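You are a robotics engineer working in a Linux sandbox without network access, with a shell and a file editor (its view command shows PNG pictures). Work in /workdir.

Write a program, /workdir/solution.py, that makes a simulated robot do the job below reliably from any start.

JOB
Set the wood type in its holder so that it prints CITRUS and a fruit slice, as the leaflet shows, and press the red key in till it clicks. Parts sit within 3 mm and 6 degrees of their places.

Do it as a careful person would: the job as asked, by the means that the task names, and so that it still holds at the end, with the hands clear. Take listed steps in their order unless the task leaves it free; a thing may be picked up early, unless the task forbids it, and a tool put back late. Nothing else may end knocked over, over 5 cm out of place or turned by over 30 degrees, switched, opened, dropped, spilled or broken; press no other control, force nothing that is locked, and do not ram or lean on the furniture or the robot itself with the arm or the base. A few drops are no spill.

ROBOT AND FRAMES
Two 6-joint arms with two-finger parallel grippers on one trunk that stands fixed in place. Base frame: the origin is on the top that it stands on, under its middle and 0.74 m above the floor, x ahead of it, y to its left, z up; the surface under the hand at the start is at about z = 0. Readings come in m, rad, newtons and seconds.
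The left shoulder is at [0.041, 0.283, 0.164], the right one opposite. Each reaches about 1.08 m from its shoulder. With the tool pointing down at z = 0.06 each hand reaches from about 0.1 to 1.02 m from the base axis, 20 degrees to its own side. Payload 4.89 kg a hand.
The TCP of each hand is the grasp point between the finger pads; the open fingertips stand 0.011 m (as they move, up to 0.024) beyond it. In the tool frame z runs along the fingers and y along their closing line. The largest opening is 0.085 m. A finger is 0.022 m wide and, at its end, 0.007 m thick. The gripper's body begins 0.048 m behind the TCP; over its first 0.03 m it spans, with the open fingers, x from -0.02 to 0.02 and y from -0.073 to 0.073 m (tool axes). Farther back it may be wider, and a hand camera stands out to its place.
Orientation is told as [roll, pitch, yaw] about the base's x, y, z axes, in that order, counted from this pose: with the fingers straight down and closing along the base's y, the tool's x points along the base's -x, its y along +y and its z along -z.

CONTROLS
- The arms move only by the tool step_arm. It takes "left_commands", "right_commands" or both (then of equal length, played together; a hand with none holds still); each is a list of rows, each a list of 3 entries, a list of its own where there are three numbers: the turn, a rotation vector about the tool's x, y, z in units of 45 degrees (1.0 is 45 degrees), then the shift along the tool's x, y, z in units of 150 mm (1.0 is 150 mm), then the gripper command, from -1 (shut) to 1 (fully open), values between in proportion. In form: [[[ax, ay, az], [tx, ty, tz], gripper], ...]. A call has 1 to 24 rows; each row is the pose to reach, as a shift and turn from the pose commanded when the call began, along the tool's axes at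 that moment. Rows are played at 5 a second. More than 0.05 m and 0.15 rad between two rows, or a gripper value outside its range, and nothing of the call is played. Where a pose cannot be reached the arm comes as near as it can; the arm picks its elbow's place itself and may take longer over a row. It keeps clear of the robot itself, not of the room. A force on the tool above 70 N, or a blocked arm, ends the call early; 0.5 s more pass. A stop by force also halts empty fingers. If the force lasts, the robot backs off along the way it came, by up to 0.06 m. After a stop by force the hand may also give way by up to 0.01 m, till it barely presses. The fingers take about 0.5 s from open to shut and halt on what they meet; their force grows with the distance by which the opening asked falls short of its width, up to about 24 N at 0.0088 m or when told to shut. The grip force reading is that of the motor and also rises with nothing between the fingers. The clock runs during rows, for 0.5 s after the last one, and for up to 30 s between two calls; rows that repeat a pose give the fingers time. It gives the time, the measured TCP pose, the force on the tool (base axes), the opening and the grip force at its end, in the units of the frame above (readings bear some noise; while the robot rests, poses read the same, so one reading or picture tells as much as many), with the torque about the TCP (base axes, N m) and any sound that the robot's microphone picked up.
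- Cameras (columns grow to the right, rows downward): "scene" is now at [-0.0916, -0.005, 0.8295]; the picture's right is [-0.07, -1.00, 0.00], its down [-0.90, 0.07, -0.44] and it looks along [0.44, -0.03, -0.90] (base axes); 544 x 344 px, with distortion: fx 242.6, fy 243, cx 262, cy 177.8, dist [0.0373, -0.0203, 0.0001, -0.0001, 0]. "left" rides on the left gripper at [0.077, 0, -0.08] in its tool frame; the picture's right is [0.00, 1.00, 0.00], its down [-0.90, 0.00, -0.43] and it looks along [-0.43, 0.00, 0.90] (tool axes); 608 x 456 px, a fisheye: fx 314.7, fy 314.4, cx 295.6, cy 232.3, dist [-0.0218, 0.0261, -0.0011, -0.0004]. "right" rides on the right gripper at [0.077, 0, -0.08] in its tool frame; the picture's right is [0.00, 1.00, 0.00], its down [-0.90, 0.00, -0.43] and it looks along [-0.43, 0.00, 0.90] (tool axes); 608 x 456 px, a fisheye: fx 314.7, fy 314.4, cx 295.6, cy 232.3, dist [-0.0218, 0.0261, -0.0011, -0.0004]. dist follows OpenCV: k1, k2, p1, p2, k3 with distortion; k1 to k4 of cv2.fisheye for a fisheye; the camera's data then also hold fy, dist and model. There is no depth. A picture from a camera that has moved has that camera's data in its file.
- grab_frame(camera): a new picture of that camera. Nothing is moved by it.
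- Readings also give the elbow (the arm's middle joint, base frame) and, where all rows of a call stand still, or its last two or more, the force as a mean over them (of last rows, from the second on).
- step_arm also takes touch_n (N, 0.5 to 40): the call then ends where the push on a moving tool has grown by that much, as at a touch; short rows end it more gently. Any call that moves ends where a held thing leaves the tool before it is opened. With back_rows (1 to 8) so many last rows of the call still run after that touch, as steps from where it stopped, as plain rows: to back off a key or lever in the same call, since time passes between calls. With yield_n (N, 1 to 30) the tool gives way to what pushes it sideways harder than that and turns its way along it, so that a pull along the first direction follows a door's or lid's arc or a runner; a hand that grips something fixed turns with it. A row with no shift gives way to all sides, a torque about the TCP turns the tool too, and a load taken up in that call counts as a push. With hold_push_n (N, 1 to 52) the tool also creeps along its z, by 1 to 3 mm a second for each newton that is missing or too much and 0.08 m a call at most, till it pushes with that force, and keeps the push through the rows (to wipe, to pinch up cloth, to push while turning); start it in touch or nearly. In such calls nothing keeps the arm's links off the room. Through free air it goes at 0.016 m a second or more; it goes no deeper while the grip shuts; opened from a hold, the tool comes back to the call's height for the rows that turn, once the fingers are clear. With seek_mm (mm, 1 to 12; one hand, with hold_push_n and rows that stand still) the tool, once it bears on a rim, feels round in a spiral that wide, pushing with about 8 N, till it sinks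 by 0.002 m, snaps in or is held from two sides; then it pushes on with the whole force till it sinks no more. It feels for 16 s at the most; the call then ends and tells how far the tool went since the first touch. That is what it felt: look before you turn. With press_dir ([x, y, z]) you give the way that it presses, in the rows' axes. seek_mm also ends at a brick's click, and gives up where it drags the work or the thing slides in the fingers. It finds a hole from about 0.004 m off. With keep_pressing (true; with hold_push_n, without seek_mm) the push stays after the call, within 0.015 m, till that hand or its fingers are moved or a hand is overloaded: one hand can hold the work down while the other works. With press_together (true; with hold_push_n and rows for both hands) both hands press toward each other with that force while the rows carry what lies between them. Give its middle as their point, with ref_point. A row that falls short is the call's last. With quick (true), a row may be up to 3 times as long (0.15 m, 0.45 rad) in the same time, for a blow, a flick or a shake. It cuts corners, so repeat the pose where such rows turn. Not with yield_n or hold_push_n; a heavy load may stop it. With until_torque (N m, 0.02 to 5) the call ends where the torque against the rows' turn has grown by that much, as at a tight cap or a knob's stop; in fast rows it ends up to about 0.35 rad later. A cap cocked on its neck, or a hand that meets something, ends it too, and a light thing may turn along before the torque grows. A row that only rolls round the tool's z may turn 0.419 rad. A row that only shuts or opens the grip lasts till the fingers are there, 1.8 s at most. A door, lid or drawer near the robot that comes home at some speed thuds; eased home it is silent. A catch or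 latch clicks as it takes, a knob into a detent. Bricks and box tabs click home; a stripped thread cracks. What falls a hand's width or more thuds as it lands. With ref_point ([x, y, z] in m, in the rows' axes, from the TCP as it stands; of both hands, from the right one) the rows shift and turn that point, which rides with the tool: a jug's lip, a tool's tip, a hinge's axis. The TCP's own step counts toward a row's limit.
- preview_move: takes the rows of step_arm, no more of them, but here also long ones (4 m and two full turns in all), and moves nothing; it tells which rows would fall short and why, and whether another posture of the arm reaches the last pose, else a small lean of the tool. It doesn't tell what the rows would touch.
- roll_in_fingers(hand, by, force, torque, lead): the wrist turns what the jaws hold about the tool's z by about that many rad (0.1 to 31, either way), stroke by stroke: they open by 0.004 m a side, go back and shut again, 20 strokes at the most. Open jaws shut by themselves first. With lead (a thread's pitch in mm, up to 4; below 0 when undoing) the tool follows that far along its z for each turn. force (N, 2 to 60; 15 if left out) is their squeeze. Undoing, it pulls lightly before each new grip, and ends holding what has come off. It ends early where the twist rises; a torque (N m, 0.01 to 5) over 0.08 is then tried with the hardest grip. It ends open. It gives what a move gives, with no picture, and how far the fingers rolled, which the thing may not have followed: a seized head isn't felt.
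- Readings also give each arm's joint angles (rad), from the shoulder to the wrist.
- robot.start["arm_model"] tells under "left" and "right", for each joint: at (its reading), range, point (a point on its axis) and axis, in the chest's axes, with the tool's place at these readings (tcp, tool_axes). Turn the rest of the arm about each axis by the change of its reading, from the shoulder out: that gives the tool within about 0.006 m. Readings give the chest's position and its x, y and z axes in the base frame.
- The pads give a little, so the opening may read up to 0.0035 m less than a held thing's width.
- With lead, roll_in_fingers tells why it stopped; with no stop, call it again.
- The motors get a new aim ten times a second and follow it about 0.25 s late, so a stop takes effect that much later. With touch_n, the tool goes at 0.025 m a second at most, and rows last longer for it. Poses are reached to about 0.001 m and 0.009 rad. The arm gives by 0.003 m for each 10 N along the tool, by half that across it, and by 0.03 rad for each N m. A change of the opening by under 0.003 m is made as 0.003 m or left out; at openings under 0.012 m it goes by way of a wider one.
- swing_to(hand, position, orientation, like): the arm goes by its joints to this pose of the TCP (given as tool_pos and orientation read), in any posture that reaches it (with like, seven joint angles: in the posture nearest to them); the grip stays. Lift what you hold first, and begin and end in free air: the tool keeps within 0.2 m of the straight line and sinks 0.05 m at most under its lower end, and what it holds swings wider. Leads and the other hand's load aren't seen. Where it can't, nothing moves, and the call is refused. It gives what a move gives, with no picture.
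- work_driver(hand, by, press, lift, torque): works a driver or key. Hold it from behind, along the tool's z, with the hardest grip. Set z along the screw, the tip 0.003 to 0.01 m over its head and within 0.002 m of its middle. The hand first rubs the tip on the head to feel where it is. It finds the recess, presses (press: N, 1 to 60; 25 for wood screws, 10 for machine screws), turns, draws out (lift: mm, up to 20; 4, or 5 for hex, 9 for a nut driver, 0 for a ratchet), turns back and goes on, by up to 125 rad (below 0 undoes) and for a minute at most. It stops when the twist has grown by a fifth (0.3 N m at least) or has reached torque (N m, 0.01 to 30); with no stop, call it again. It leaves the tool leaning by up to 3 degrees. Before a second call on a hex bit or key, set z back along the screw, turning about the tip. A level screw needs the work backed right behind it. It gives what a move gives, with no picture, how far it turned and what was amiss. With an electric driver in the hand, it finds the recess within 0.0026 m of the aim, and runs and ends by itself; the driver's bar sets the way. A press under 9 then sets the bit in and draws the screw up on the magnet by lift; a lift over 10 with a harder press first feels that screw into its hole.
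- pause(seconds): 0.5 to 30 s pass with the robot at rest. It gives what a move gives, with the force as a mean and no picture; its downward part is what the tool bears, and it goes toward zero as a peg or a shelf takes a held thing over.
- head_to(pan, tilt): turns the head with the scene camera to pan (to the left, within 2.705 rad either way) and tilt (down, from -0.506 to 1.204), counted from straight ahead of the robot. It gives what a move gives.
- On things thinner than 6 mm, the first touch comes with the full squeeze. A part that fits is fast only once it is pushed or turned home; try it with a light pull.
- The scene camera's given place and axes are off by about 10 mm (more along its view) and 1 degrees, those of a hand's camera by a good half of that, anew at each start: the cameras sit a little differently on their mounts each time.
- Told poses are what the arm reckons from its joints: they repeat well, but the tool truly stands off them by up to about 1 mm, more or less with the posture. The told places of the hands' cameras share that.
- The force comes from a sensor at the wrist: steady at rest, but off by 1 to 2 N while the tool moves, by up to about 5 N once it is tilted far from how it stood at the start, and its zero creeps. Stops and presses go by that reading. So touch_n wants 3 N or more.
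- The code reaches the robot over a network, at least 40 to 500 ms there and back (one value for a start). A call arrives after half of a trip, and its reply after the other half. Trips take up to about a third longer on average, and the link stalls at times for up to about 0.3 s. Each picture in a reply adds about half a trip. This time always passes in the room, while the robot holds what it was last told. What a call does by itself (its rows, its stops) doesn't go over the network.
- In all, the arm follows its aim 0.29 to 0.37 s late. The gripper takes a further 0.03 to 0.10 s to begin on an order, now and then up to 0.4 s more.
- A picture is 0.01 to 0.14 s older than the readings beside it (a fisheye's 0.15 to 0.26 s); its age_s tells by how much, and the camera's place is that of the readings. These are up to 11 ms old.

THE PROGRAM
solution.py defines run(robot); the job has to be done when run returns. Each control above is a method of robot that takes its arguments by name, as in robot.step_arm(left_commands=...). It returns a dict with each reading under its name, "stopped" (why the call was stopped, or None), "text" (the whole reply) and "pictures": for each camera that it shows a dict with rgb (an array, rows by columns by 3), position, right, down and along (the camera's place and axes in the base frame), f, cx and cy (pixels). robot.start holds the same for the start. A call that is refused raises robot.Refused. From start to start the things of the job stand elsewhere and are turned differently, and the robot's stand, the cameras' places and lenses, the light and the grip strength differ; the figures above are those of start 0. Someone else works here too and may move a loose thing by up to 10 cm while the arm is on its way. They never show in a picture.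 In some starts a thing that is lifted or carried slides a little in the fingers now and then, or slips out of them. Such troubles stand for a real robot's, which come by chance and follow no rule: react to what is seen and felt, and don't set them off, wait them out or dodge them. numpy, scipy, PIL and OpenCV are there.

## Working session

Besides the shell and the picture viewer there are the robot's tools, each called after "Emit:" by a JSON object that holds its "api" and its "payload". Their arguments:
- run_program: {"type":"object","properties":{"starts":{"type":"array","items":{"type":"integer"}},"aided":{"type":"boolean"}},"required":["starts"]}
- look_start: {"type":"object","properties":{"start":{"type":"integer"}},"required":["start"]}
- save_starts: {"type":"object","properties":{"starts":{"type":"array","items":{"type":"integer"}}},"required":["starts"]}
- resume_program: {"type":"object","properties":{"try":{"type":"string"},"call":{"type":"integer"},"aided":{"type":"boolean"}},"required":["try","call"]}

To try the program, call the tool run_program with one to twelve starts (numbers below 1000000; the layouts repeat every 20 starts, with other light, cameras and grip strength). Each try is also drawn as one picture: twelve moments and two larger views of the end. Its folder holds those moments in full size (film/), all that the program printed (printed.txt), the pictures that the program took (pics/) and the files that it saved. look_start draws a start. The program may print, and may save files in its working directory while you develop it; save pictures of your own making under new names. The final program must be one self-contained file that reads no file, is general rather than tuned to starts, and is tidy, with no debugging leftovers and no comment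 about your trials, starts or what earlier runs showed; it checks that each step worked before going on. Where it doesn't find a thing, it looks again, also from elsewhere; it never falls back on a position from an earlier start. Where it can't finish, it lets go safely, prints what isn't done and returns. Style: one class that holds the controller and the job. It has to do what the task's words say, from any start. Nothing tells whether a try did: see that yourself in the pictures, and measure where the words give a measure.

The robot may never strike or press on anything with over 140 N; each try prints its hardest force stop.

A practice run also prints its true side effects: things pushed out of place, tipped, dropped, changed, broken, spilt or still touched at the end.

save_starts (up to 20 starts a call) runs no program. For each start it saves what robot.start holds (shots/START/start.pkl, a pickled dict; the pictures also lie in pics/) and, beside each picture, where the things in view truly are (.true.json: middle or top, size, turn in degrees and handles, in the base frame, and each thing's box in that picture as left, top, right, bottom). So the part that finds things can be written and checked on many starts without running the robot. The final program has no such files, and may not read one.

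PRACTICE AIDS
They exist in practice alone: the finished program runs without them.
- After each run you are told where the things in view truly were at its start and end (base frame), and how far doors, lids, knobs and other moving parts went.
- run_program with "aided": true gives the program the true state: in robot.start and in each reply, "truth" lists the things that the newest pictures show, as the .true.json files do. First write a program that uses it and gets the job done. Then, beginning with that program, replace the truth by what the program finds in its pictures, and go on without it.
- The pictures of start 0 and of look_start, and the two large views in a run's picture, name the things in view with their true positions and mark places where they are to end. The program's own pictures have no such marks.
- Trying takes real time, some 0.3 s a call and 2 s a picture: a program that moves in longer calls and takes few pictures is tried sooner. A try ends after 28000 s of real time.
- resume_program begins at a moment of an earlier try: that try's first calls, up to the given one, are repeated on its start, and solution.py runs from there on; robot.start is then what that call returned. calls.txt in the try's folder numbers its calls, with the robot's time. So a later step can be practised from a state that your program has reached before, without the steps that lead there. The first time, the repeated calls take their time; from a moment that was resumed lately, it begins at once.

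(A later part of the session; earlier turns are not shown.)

Emit:
{"api": "run_program", "payload": {"starts": [46,47,48,49,50,51,52,53,54,55,56,57]}}

```text
start 46: the program ran to its end; ended at 374 s after 230 calls; force stops 0; side effects: none; picture: runs/030_start46/film.png
truly, at the start (base frame, m): letter c block middle [0.436, 0.25, 0.012], turned -172.0 degrees; letter i block middle [0.163, 0.042, 0.012], turned 152.0 degrees; letter t block middle [0.291, -0.162, 0.012], turned 156.0 degrees; letter r block middle [0.341, 0.201, 0.012], turned -70.0 degrees; letter u block middle [0.387, -0.278, 0.012], turned -151.0 degrees; letter s block middle [0.349, -0.178, 0.012], turned 125.0 degrees; fruit slice block middle [0.408, -0.095, 0.012], turned 17.0 degrees; locking key middle [0.376, 0.037, 0.008], turned 145.0 degrees; leaflet middle [0.574, 0.008, 0.133], turned -79.0 degrees; blue whole pan middle [0.403, -0.437, 0.006], turned -79.0 degrees; yellow whole pan middle [0.331, -0.361, 0.006], turned -94.0 degrees; orange whole pan middle [0.335, -0.415, 0.006], turned -94.0 degrees; black whole pan middle [0.407, -0.49, 0.006], turned -88.0 degrees; brown whole pan middle [0.339, -0.468, 0.006], turned -80.0 degrees; letter o block middle [0.315, 0.243, 0.012], turned -91.0 degrees; letter e block middle [0.272, -0.252, 0.012], turned -93.0 degrees
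truly, at the end (base frame, m): letter c block middle [0.289, -0.073, 0.033], turned -86.0 degrees; letter i block middle [0.288, -0.056, 0.033], turned -86.0 degrees; letter t block middle [0.286, -0.039, 0.033], turned -86.0 degrees; letter r block middle [0.285, -0.018, 0.033], turned -86.0 degrees; letter u block middle [0.283, 0.004, 0.033], turned -86.0 degrees; letter s block middle [0.282, 0.025, 0.033], turned -86.0 degrees; fruit slice block middle [0.279, 0.05, 0.033], turned -176.0 degrees; locking key middle [0.278, 0.075, 0.031], turned 94.0 degrees; leaflet middle [0.574, 0.008, 0.133], turned -79.0 degrees; letter o block middle [0.315, 0.243, 0.012], turned -91.0 degrees; letter e block middle [0.272, -0.252, 0.012], turned -93.0 degrees; yellow whole pan middle [0.331, -0.361, 0.006], turned -94.0 degrees; pink whole pan middle [0.265, -0.366, 0.006], turned -83.0 degrees
truly, parts that move: white card box inner wall turns from 90 (shut) to 0 (open) degrees: -0 at the start, -0 to -0 on the way, -0 at the end

start 47: the program ran to its end; ended at 424 s after 221 calls; force stops 0; side effects: none; picture: runs/030_start47/film.png
truly, at the start (base frame, m): letter c block middle [0.162, 0.049, 0.012], turned 144.0 degrees; letter i block middle [0.316, -0.194, 0.012], turned -24.0 degrees; letter t block middle [0.408, 0.065, 0.012], turned -178.0 degrees; letter r block middle [0.387, -0.075, 0.012], turned 94.0 degrees; letter u block middle [0.14, -0.01, 0.012], turned 180.0 degrees; letter s block middle [0.235, 0.253, 0.012], turned 72.0 degrees; fruit slice block middle [0.262, 0.205, 0.012], turned 83.0 degrees; locking key middle [0.407, -0.258, 0.008], turned 120.0 degrees; leaflet middle [0.586, -0.135, 0.133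], turned -89.0 degrees; letter o block middle [0.378, 0.234, 0.012], turned -100.0 degrees
truly, at the end (base frame, m): letter c block middle [0.301, -0.073, 0.033], turned -95.0 degrees; letter i block middle [0.302, -0.056, 0.033], turned -95.0 degrees; letter t block middle [0.303, -0.04, 0.033], turned -95.0 degrees; letter r block middle [0.305, -0.019, 0.033], turned -95.0 degrees; letter u block middle [0.307, 0.003, 0.033], turned -95.0 degrees; letter s block middle [0.309, 0.024, 0.033], turned 85.0 degrees; fruit slice block middle [0.312, 0.049, 0.033], turned -95.0 degrees; locking key middle [0.314, 0.074, 0.031], turned -95.0 degrees; letter o block middle [0.378, 0.234, 0.012], turned -100.0 degrees; letter e block middle [0.255, -0.247, 0.012], turned -102.0 degrees; leaflet middle [0.586, -0.135, 0.133], turned -89.0 degrees; yellow whole pan middle [0.296, -0.364, 0.006], turned -103.0 degrees; pink whole pan middle [0.23, -0.359, 0.006], turned -92.0 degrees

start 48: the program ran to its end; ended at 470 s after 277 calls; force stops 0; side effects: none; picture: runs/030_start48/film.png
truly, at the start (base frame, m): letter c block middle [0.279, 0.083, 0.012], turned 128.0 degrees; letter i block middle [0.402, -0.12, 0.012], turned -76.0 degrees; letter t block middle [0.048, -0.21, 0.012], turned -40.0 degrees; letter r block middle [0.127, -0.019, 0.012], turned -151.0 degrees; letter u block middle [0.399, -0.247, 0.012], turned -31.0 degrees; letter s block middle [0.365, 0.141, 0.012], turned 37.0 degrees; fruit slice block middle [0.087, -0.137, 0.012], turned 28.0 degrees; locking key middle [0.103, -0.243, 0.008], turned 75.0 degrees; leaflet middle [0.56, -0.1, 0.133], turned -97.0 degrees; letter o block middle [0.311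, 0.134, 0.012], turned -101.0 degrees; leaflet middle [0.472, -0.829, 0.133], turned -96.0 degrees; blue whole pan middle [0.274, -0.55, 0.006], turned -89.0 degrees; black whole pan middle [0.268, -0.604, 0.006], turned -98.0 degrees; orange whole pan middle [0.211, -0.516, 0.006], turned -104.0 degrees; yellow whole pan middle [0.217, -0.462, 0.006], turned -104.0 degrees; brown whole pan middle [0.205, -0.57, 0.006], turned -90.0 degrees
truly, at the end (base frame, m): letter c block middle [0.228, -0.171, 0.033], turned -96.0 degrees; letter i block middle [0.229, -0.154, 0.033], turned -96.0 degrees; letter t block middle [0.231, -0.138, 0.033], turned -96.0 degrees; letter r block middle [0.233, -0.117, 0.033], turned -96.0 degrees; letter u block middle [0.236, -0.095, 0.033], turned -96.0 degrees; letter s block middle [0.238, -0.074, 0.033], turned -96.0 degrees; fruit slice block middle [0.24, -0.049, 0.033], turned 174.0 degrees; locking key middle [0.243, -0.024, 0.031], turned 84.0 degrees; letter o block middle [0.311, 0.134, 0.012], turned -101.0 degrees; letter e block middle [0.178, -0.344, 0.012], turned -103.0 degrees; leaflet middle [0.56, -0.1, 0.133], turned -97.0 degrees; yellow whole pan middle [0.217, -0.462, 0.006], turned -104.0 degrees; pink whole pan middle [0.151, -0.455, 0.006], turned -93.0 degrees

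start 49: the program ran to its end; ended at 528 s after 290 calls; force stops 0; side effects: none; picture: runs/030_start49/film.png
truly, at the start (base frame, m): letter c block middle [0.269, 0.232, 0.012], turned 110.0 degrees; letter i block middle [0.122, 0.062, 0.012], turned 80.0 degrees; letter t block middle [0.374, 0.189, 0.012], turned 34.0 degrees; letter r block middle [0.04, 0.209, 0.012], turned 40.0 degrees; letter u block middle [0.255, -0.225, 0.012], turned 146.0 degrees; letter s block middle [0.364, 0.029, 0.012], turned -15.0 degrees; fruit slice block middle [0.293, -0.006, 0.012], turned -150.0 degrees; locking key middle [0.177, -0.1, 0.008], turned 136.0 degrees; leaflet middle [0.515, 0.122, 0.133], turned -82.0 degrees; letter o block middle [0.234, 0.323, 0.012], turned -88.0 degrees; blue whole pan middle [0.352, -0.352, 0.006], turned -76.0 degrees
truly, at the end (base frame, m): letter c block middle [0.222, 0.006, 0.033], turned -83.0 degrees; letter i block middle [0.22, 0.023, 0.033], turned 97.0 degrees; letter t block middle [0.218, 0.04, 0.033], turned -83.0 degrees; letter r block middle [0.216, 0.06, 0.033], turned -83.0 degrees; letter u block middle [0.213, 0.083, 0.033], turned -83.0 degrees; letter s block middle [0.21, 0.104, 0.033], turned 97.0 degrees; fruit slice block middle [0.207, 0.128, 0.033], turned 97.0 degrees; locking key middle [0.204, 0.153, 0.031], turned 97.0 degrees; letter o block middle [0.234, 0.323, 0.012], turned -88.0 degrees; leaflet middle [0.515, 0.122, 0.133], turned -82.0 degrees; letter e block middle [0.213, -0.173, 0.012], turned -90.0 degrees; pocket paint tin middle [-0.043, 0.788, 0.009], turned -80.0 degrees; yellow whole pan middle [0.277, -0.28, 0.006], turned -91.0 degrees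; pink whole pan middle [0.212, -0.287, 0.006], turned -80.0 degrees
truly, parts that move: white card box inner wall turns from 90 (shut) to 0 (open) degrees: -0 at the start, -0 to -0 on the way, -0 at the end; white card box wall top turns from 90 (shut) to 0 (open) degrees: -0 at the start, -0 to -0 on the way, -0 at the end; white card box front wall turns from 90 (shut) to 0 (open) degrees: -0 at the start, -0 to -0 on the way, -0 at the end; white card box left front ear turns from 90 (shut) to 0 (open) degrees: -0 at the start, -0 to -0 on the way, -0 at the end

start 50: the program ran to its end; ended at 1879 s after 910 calls; force stops 1, the hardest at 70 N; side effects: none; picture: runs/030_start50/film.png
truly, at the start (base frame, m): letter c block middle [0.347, -0.073, 0.012], turned -32.0 degrees; letter i block middle [0.179, 0.144, 0.012], turned 73.0 degrees; letter t block middle [0.137, -0.022, 0.012], turned 109.0 degrees; letter r block middle [0.403, 0.024, 0.012], turned 18.0 degrees; letter u block middle [0.321, -0.209, 0.012], turned 66.0 degrees; letter s block middle [0.127, 0.05, 0.012], turned -152.0 degrees; fruit slice block middle [0.37, 0.206, 0.012], turned -108.0 degrees; locking key middle [0.192, -0.153, 0.008], turned -81.0 degrees; leaflet middle [0.572, 0.112, 0.133], turned -85.0 degrees; letter o block middle [0.313, 0.278, 0.012], turned -95.0 degrees; blue whole pan middle [0.354, -0.406, 0.006], turned -82.0 degrees; yellow whole pan middle [0.288, -0.326, 0.006], turned -98.0 degrees; black whole pan middle [0.355, -0.46, 0.006], turned -92.0 degrees; orange whole pan middle [0.288, -0.38, 0.006], turned -98.0 degrees
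truly, at the end (base frame, m): letter c block middle [0.265, -0.035, 0.033], turned -90.0 degrees; letter i block middle [0.265, -0.018, 0.033], turned -90.0 degrees; letter t block middle [0.265, -0.002, 0.033], turned -90.0 degrees; letter r block middle [0.265, 0.019, 0.033], turned -90.0 degrees; letter u block middle [0.264, 0.042, 0.033], turned -90.0 degrees; letter s block middle [0.265, 0.063, 0.033], turned -90.0 degrees; fruit slice block middle [0.264, 0.087, 0.033], turned 90.0 degrees; locking key middle [0.264, 0.111, 0.031], turned -90.0 degrees; letter o block middle [0.313, 0.278, 0.012], turned -95.0 degrees; letter e block middle [0.236, -0.213, 0.012], turned -97.0 degrees; leaflet middle [0.572, 0.112, 0.133], turned -85.0 degrees; yellow whole pan middle [0.288, -0.326, 0.006], turned -98.0 degrees; pink whole pan middle [0.222, -0.326, 0.006], turned -87.0 degrees
truly, parts that move: white card box inner wall turns from 90 (shut) to 0 (open) degrees: -0 at the start, -0 to -0 on the way, -0 at the end; white card box wall top turns from 90 (shut) to 0 (open) degrees: -0 at the start, -0 to -0 on the way, -0 at the end; white card box front wall turns from 90 (shut) to 0 (open) degrees: -0 at the start, -0 to -0 on the way, -0 at the end

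start 51: the program ran to its end; ended at 698 s after 393 calls; force stops 0; side effects: none; picture: runs/030_start51/film.png
truly, at the start (base frame, m): letter c block middle [0.258, 0.22, 0.012], turned -109.0 degrees; letter i block middle [0.407, -0.277, 0.012], turned 126.0 degrees; letter t block middle [0.427, -0.192, 0.012], turned -140.0 degrees; letter r block middle [0.362, -0.031, 0.012], turned 137.0 degrees; letter u block middle [0.347, -0.12, 0.012], turned 161.0 degrees; letter s block middle [0.245, 0.113, 0.012], turned -130.0 degrees; fruit slice block middle [0.153, -0.109, 0.012], turned -38.0 degrees; locking key middle [0.328, -0.249, 0.008], turned 160.0 degrees; leaflet middle [0.562, -0.036, 0.133], turned -88.0 degrees; blue whole pan middle [0.345, -0.511, 0.006], turned -81.0 degrees; yellow whole pan middle [0.277, -0.432, 0.006], turned -97.0 degrees; orange whole pan middle [0.279, -0.486, 0.006], turned -97.0 degrees; letter e block middle [0.223, -0.32, 0.012], turned -95.0 degrees; black whole pan middle [0.347, -0.565, 0.006], turned -90.0 degrees; letter o block middle [0.289, 0.172, 0.012], turned -93.0 degrees; brown whole pan middle [0.28, -0.54, 0.006], turned -82.0 degrees
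truly, at the end (base frame, m): letter c block middle [0.248, -0.142, 0.033], turned -88.0 degrees; letter i block middle [0.248, -0.125, 0.033], turned 92.0 degrees; letter t block middle [0.247, -0.109, 0.033], turned -88.0 degrees; letter r block middle [0.246, -0.088, 0.033], turned -88.0 degrees; letter u block middle [0.246, -0.065, 0.033], turned -88.0 degrees; letter s block middle [0.245, -0.044, 0.033], turned 92.0 degrees; fruit slice block middle [0.245, -0.02, 0.033], turned 92.0 degrees; locking key middle [0.244, 0.005, 0.031], turned -88.0 degrees; letter o block middle [0.289, 0.172, 0.012], turned -93.0 degrees; letter e block middle [0.223, -0.32, 0.012], turned -95.0 degrees; leaflet middle [0.562, -0.036, 0.133], turned -88.0 degrees; yellow whole pan middle [0.277, -0.432, 0.006], turned -97.0 degrees; pink whole pan middle [0.211, -0.434, 0.006], turned -86.0 degrees
truly, parts that move: white card box left front ear turns from 90 (shut) to 0 (open) degrees: -0 at the start, -0 to -0 on the way, -0 at the end; white card box front wall turns from 90 (shut) to 0 (open) degrees: -0 at the start, -0 to -0 on the way, -0 at the end; white card box wall top turns from 90 (shut) to 0 (open) degrees: -0 at the start, -0 to -0 on the way, -0 at the end; white card box inner wall turns from 90 (shut) to 0 (open) degrees: -0 at the start, -0 to -0 on the way, -0 at the end; white card box right front ear turns from 90 (shut) to 0 (open) degrees: -0 at the start, -0 to -0 on the way, -0 at the end

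start 52: the program ran to its end; ended at 366 s after 211 calls; force stops 0; side effects: none; picture: runs/030_start52/film.png
truly, at the start (base frame, m): letter c block middle [0.216, 0.286, 0.012], turned -12.0 degrees; letter i block middle [0.145, 0.032, 0.012], turned 23.0 degrees; letter t block middle [0.367, -0.256, 0.012], turned -156.0 degrees; letter r block middle [0.312, 0.171, 0.012], turned -101.0 degrees; letter u block middle [0.35, -0.177, 0.012], turned -53.0 degrees; letter s block middle [0.064, 0.116, 0.012], turned 49.0 degrees; fruit slice block middle [0.31, 0.238, 0.012], turned 148.0 degrees; locking key middle [0.375, 0.037, 0.008], turned 101.0 degrees; leaflet middle [0.534, 0.107, 0.133], turned -90.0 degrees; letter o block middle [0.285, 0.296, 0.012], turned -96.0 degrees; blue whole pan middle [0.305, -0.388, 0.006], turned -84.0 degrees; yellow whole pan middle [0.241, -0.306, 0.006], turned -100.0 degrees
truly, at the end (base frame, m): letter c block middle [0.227, -0.015, 0.033], turned -91.0 degrees; letter i block middle [0.228, 0.002, 0.033], turned -91.0 degrees; letter t block middle [0.228, 0.019, 0.033], turned -91.0 degrees; letter r block middle [0.229, 0.04, 0.033], turned -91.0 degrees; letter u block middle [0.229, 0.062, 0.033], turned -91.0 degrees; letter s block middle [0.23, 0.083, 0.033], turned 89.0 degrees; fruit slice block middle [0.23, 0.108, 0.033], turned -1.0 degrees; locking key middle [0.231, 0.132, 0.031], turned 88.0 degrees; letter o block middle [0.285, 0.296, 0.012], turned -96.0 degrees; letter e block middle [0.193, -0.191, 0.012], turned -98.0 degrees; leaflet middle [0.534, 0.107, 0.133], turned -90.0 degrees; yellow whole pan middle [0.241, -0.306, 0.006], turned -100.0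 degrees; pink whole pan middle [0.175, -0.304, 0.006], turned -89.0 degrees
truly, parts that move: white card box left front ear turns from 90 (shut) to 0 (open) degrees: -0 at the start, -0 to -0 on the way, -0 at the end; white card box inner wall turns from 90 (shut) to 0 (open) degrees: -0 at the start, -0 to -0 on the way, -0 at the end; white card box wall top turns from 90 (shut) to 0 (open) degrees: -0 at the start, -0 to -0 on the way, -0 at the end; white card box front wall turns from 90 (shut) to 0 (open) degrees: -0 at the start, -0 to -0 on the way, -0 at the end

start 53: the simulator could not run this start; take another

start 54: the program ran to its end; ended at 485 s after 257 calls; force stops 0; side effects: none; picture: runs/030_start54/film.png
truly, at the start (base frame, m): letter c block middle [0.34, 0.255, 0.012], turned 130.0 degrees; letter i block middle [0.212, -0.071, 0.012], turned -5.0 degrees; letter t block middle [0.208, 0.006, 0.012], turned 34.0 degrees; letter r block middle [0.427, 0.012, 0.012], turned 138.0 degrees; letter u block middle [0.407, -0.057, 0.012], turned -21.0 degrees; letter s block middle [0.178, 0.078, 0.012], turned 10.0 degrees; fruit slice block middle [0.436, 0.233, 0.012], turned -97.0 degrees; locking key middle [0.339, 0.12, 0.008], turned -6.0 degrees; leaflet middle [0.591, -0.134, 0.133], turned -89.0 degrees; letter o block middle [0.363, 0.198, 0.012], turned -99.0 degrees
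truly, at the end (base frame, m): letter c block middle [0.291, -0.111, 0.033], turned -94.0 degrees; letter i block middle [0.293, -0.094, 0.033], turned -94.0 degrees; letter t block middle [0.294, -0.077, 0.033], turned -94.0 degrees; letter r block middle [0.296, -0.056, 0.033], turned -94.0 degrees; letter u block middle [0.297, -0.034, 0.033], turned -94.0 degrees; letter s block middle [0.299, -0.013, 0.033], turned -94.0 degrees; fruit slice block middle [0.3, 0.012, 0.033], turned 86.0 degrees; locking key middle [0.302, 0.037, 0.031], turned -94.0 degrees; letter o block middle [0.363, 0.198, 0.012], turned -99.0 degrees; letter e block middle [0.249, -0.286, 0.012], turned -101.0 degrees; leaflet middle [0.591, -0.134, 0.133], turned -89.0 degrees; yellow whole pan middle [0.292, -0.402, 0.006], turned -102.0 degrees; pink whole pan middle [0.227, -0.397, 0.006], turned -91.0 degrees
truly, parts that move: white card box left front ear turns from 90 (shut) to 0 (open) degrees: -0 at the start, -0 to -0 on the way, -0 at the end; white card box left side turns from 90 (shut) to 0 (open) degrees: 0 at the start, 0 to 0 on the way, 0 at the end

start 55: the program ran to its end; ended at 621 s after 321 calls; force stops 0; side effects: none; picture: runs/030_start55/film.png
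truly, at the start (base frame, m): letter c block middle [0.061, -0.086, 0.012], turned 4.0 degrees; letter i block middle [0.303, -0.33, 0.012], turned -56.0 degrees; letter t block middle [0.124, -0.163, 0.012], turned -99.0 degrees; letter r block middle [0.188, -0.041, 0.012], turned 23.0 degrees; letter u block middle [0.166, -0.368, 0.012], turned 118.0 degrees; letter s block middle [0.389, -0.021, 0.012], turned -70.0 degrees; fruit slice block middle [0.395, 0.274, 0.012], turned 10.0 degrees; locking key middle [0.348, -0.253, 0.008], turned 119.0 degrees; leaflet middle [0.536, -0.128, 0.133], turned -91.0 degrees; leaflet middle [0.519, -0.795, 0.133], turned -94.0 degrees; blue whole pan middle [0.308, -0.525, 0.006], turned -86.0 degrees; black whole pan middle [0.305, -0.579, 0.006], turned -95.0 degrees; orange whole pan middle [0.244, -0.494, 0.006], turned -102.0 degrees; brown whole pan middle [0.241, -0.548, 0.006], turned -87.0 degrees; yellow whole pan middle [0.248, -0.441, 0.006], turned -102.0 degrees; green whole pan middle [0.238, -0.602, 0.006], turned -95.0 degrees
truly, at the end (base frame, m): letter c block middle [0.244, -0.149, 0.033], turned -94.0 degrees; letter i block middle [0.246, -0.133, 0.033], turned -94.0 degrees; letter t block middle [0.246, -0.116, 0.033], turned -94.0 degrees; letter r block middle [0.248, -0.095, 0.033], turned -94.0 degrees; letter u block middle [0.249, -0.073, 0.033], turned -93.0 degrees; letter s block middle [0.251, -0.052, 0.033], turned -93.0 degrees; fruit slice block middle [0.252, -0.027, 0.033], turned 177.0 degrees; locking key middle [0.254, -0.002, 0.031], turned -94.0 degrees; leaflet middle [0.536, -0.128, 0.133], turned -91.0 degrees; letter o block middle [0.314, 0.159, 0.012], turned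 -99.0 degrees; letter e block middle [0.204, -0.325, 0.012], turned -101.0 degrees; yellow whole pan middle [0.248, -0.441, 0.006], turned -102.0 degrees; pink whole pan middle [0.182, -0.437, 0.006], turned -91.0 degrees
truly, parts that move: white card box left front ear turns from 90 (shut) to 0 (open) degrees: -0 at the start, -0 to -0 on the way, -0 at the end; white card box left side turns from 90 (shut) to 0 (open) degrees: 0 at the start, 0 to 0 on the way, 0 at the end; white card box front wall turns from 90 (shut) to 0 (open) degrees: -0 at the start, -0 to -0 on the way, -0 at the end; white card box wall top turns from 90 (shut) to 0 (open) degrees: -0 at the start, -0 to -0 on the way, -0 at the end; white card box inner wall turns from 90 (shut) to 0 (open) degrees: -0 at the start, -0 to -0 on the way, -0 at the end

start 56: the program ran to its end; ended at 424 s after 237 calls; force stops 0; side effects: none; picture: runs/030_start56/film.png
truly, at the start (base frame, m): letter c block middle [0.278, 0.123, 0.012], turned 69.0 degrees; letter i block middle [0.402, -0.29, 0.012], turned -18.0 degrees; letter t block middle [0.397, -0.088, 0.012], turned -14.0 degrees; letter r block middle [0.418, -0.022, 0.012], turned -152.0 degrees; letter u block middle [0.171, -0.068, 0.012], turned -20.0 degrees; letter s block middle [0.127, 0.139, 0.012], turned 95.0 degrees; fruit slice block middle [0.449, 0.14, 0.012], turned -146.0 degrees; locking key middle [0.405, -0.232, 0.008], turned -163.0 degrees; leaflet middle [0.593, -0.138, 0.133], turned -93.0 degrees; letter o block middle [0.349, 0.101, 0.012], turned -98.0 degrees
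truly, at the end (base frame, m): letter c block middle [0.281, -0.209, 0.033], turned -93.0 degrees; letter i block middle [0.282, -0.192, 0.033], turned 87.0 degrees; letter t block middle [0.284, -0.175, 0.033], turned -93.0 degrees; letter r block middle [0.285, -0.154, 0.033], turned -93.0 degrees; letter u block middle [0.286, -0.132, 0.033], turned -93.0 degrees; letter s block middle [0.287, -0.111, 0.033], turned 87.0 degrees; fruit slice block middle [0.288, -0.086, 0.033], turned -3.0 degrees; locking key middle [0.29, -0.062, 0.031], turned 87.0 degrees; letter o block middle [0.349, 0.101, 0.012], turned -98.0 degrees; letter e block middle [0.242, -0.384, 0.012], turned -100.0 degrees; leaflet middle [0.593, -0.138, 0.133], turned -93.0 degrees; yellow whole pan middle [0.287, -0.5, 0.006], turned -101.0 degrees; pink whole pan middle [0.221, -0.496, 0.006], turned -90.0 degrees
truly, parts that move: white card box left side turns from 90 (shut) to 0 (open) degrees: 0 at the start, 0 to 0 on the way, 0 at the end; white card box left back ear turns from 90 (shut) to 0 (open) degrees: 0 at the start, 0 to 0 on the way, 0 at the end; white card box front wall turns from 90 (shut) to 0 (open) degrees: -0 at the start, -0 to -0 on the way, -0 at the end

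start 57: the program ran to its end; ended at 531 s after 294 calls; force stops 0; side effects: none; picture: runs/030_start57/film.png
truly, at the start (base frame, m): letter c block middle [0.427, -0.042, 0.012], turned 123.0 degrees; letter i block middle [0.344, -0.183, 0.012], turned -175.0 degrees; letter t block middle [0.402, -0.171, 0.012], turned 3.0 degrees; letter r block middle [0.422, 0.121, 0.012], turned -106.0 degrees; letter u block middle [0.179, -0.135, 0.012], turned -47.0 degrees; letter s block middle [0.263, 0.307, 0.012], turned -94.0 degrees; fruit slice block middle [0.196, 0.138, 0.012], turned 58.0 degrees; locking key middle [0.358, 0.102, 0.008], turned 25.0 degrees; leaflet middle [0.582, 0.026, 0.133], turned -90.0 degrees; letter o block middle [0.314, 0.253, 0.012], turned -91.0 degrees; blue whole pan middle [0.395, -0.427, 0.006], turned -79.0 degrees; leaflet middle [0.638, -0.668, 0.133], turned -86.0 degrees; black whole pan middle [0.399, -0.481, 0.006], turned -88.0 degrees
truly, at the end (base frame, m): letter c block middle [0.284, -0.062, 0.033], turned -86.0 degrees; letter i block middle [0.283, -0.045, 0.033], turned 94.0 degrees; letter t block middle [0.282, -0.029, 0.033], turned -86.0 degrees; letter r block middle [0.28, -0.008, 0.033], turned -86.0 degrees; letter u block middle [0.279, 0.015, 0.033], turned -86.0 degrees; letter s block middle [0.278, 0.036, 0.033], turned 94.0 degrees; fruit slice block middle [0.276, 0.06, 0.033], turned -176.0 degrees; locking key middle [0.275, 0.085, 0.031], turned -86.0 degrees; letter o block middle [0.314, 0.253, 0.012], turned -91.0 degrees; leaflet middle [0.582, 0.026, 0.133], turned -90.0 degrees; letter e block middle [0.266, -0.241, 0.012], turned -93.0 degrees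; yellow whole pan middle [0.324, -0.35, 0.006], turned -94.0 degrees; pink whole pan middle [0.258, -0.355, 0.006], turned -84.0 degrees
truly, parts that move: white card box left front ear turns from 90 (shut) to 0 (open) degrees: -0 at the start, -0 to -0 on the way, -0 at the end; white card box inner wall turns from 90 (shut) to 0 (open) degrees: -0 at the start, -0 to -0 on the way, -0 at the end; white card box wall top turns from 90 (shut) to 0 (open) degrees: -0 at the start, -0 to -0 on the way, -0 at the end; white card box front wall turns from 90 (shut) to 0 (open) degrees: -0 at the start, -0 to -0 on the way, -0 at the end
```

```bash
cd /workdir && python3 sumlog.py '030_*' 2>&1 | cut -c1-260 | head -150; wc -l vis.py ctl.py dev.py main.py
```

```text
030_start46  |  U: set seek  |  S: set seek  |  key: move tip set 'snap'#224 
030_start47  |  C: set seek  |  U: set seek  |  key: tip set 'snap'#215 
030_start48  |  C: set seek  |  I: set seek  |  T: move set seek  |  key: tip STOP#217[ the held thing left the tool ] STRAYsc-0.12 tip set 'snap'#271 
030_start49  |  U: set MISS set MISS set STOP#150[ the held thing left the tool ] INSERT-FAIL STRAYsc-0.25 tip set  |  S: set seek  |  slice: set seek  |  key: tip set 'snap'#284 
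030_start50  |  C: set STOP#46[ the held thing left the tool ] MISS STRAYsc0.27 move STRAYsc-0.27 tip STOP#113[ the held thing left the tool ] STRAYsc-0.15 STRAYsc-0.26 STRAYsc-0.23 CHANGE STRAYsc-0.20 STRAYsc-0.23 STRAYsc-0.29 STRAYsc-0.12 STRAYsc-0.33 tip ST
030_start51  |  R: set seek  |  S: set seek  |  key: tip set seek INSERT-FAIL tip tip set STOP#264[ the held thing left the tool ] MISS STRAYsc-0.28 set STOP#285[ the held thing left the tool ] MISS STRAYsc-0.22 tip set INSERT-FAIL tip tip set 'snap'#387 
030_start52  |  key: tip set 'snap'#205 
030_start54  |  key: tip set INSERT-FAIL tip tip set 'snap'#251 
030_start55  |  I: set STOP#64[ the held thing left the tool ] INSERT-FAIL STRAYsc-0.23 move STRAYsc-0.20 tip set  |  U: move set  |  key: tip set 'snap'#315 
030_start56  |  key: move STOP#178[ the held thing left the tool ] STRAYsc0.86 tip set 'snap'#231 
030_start57  |  R: set seek  |  key: move tip set INSERT-FAIL tip tip set 'snap'#288 
   613 vis.py
   716 ctl.py
    79 dev.py
  1329 main.py
  2737 total
```

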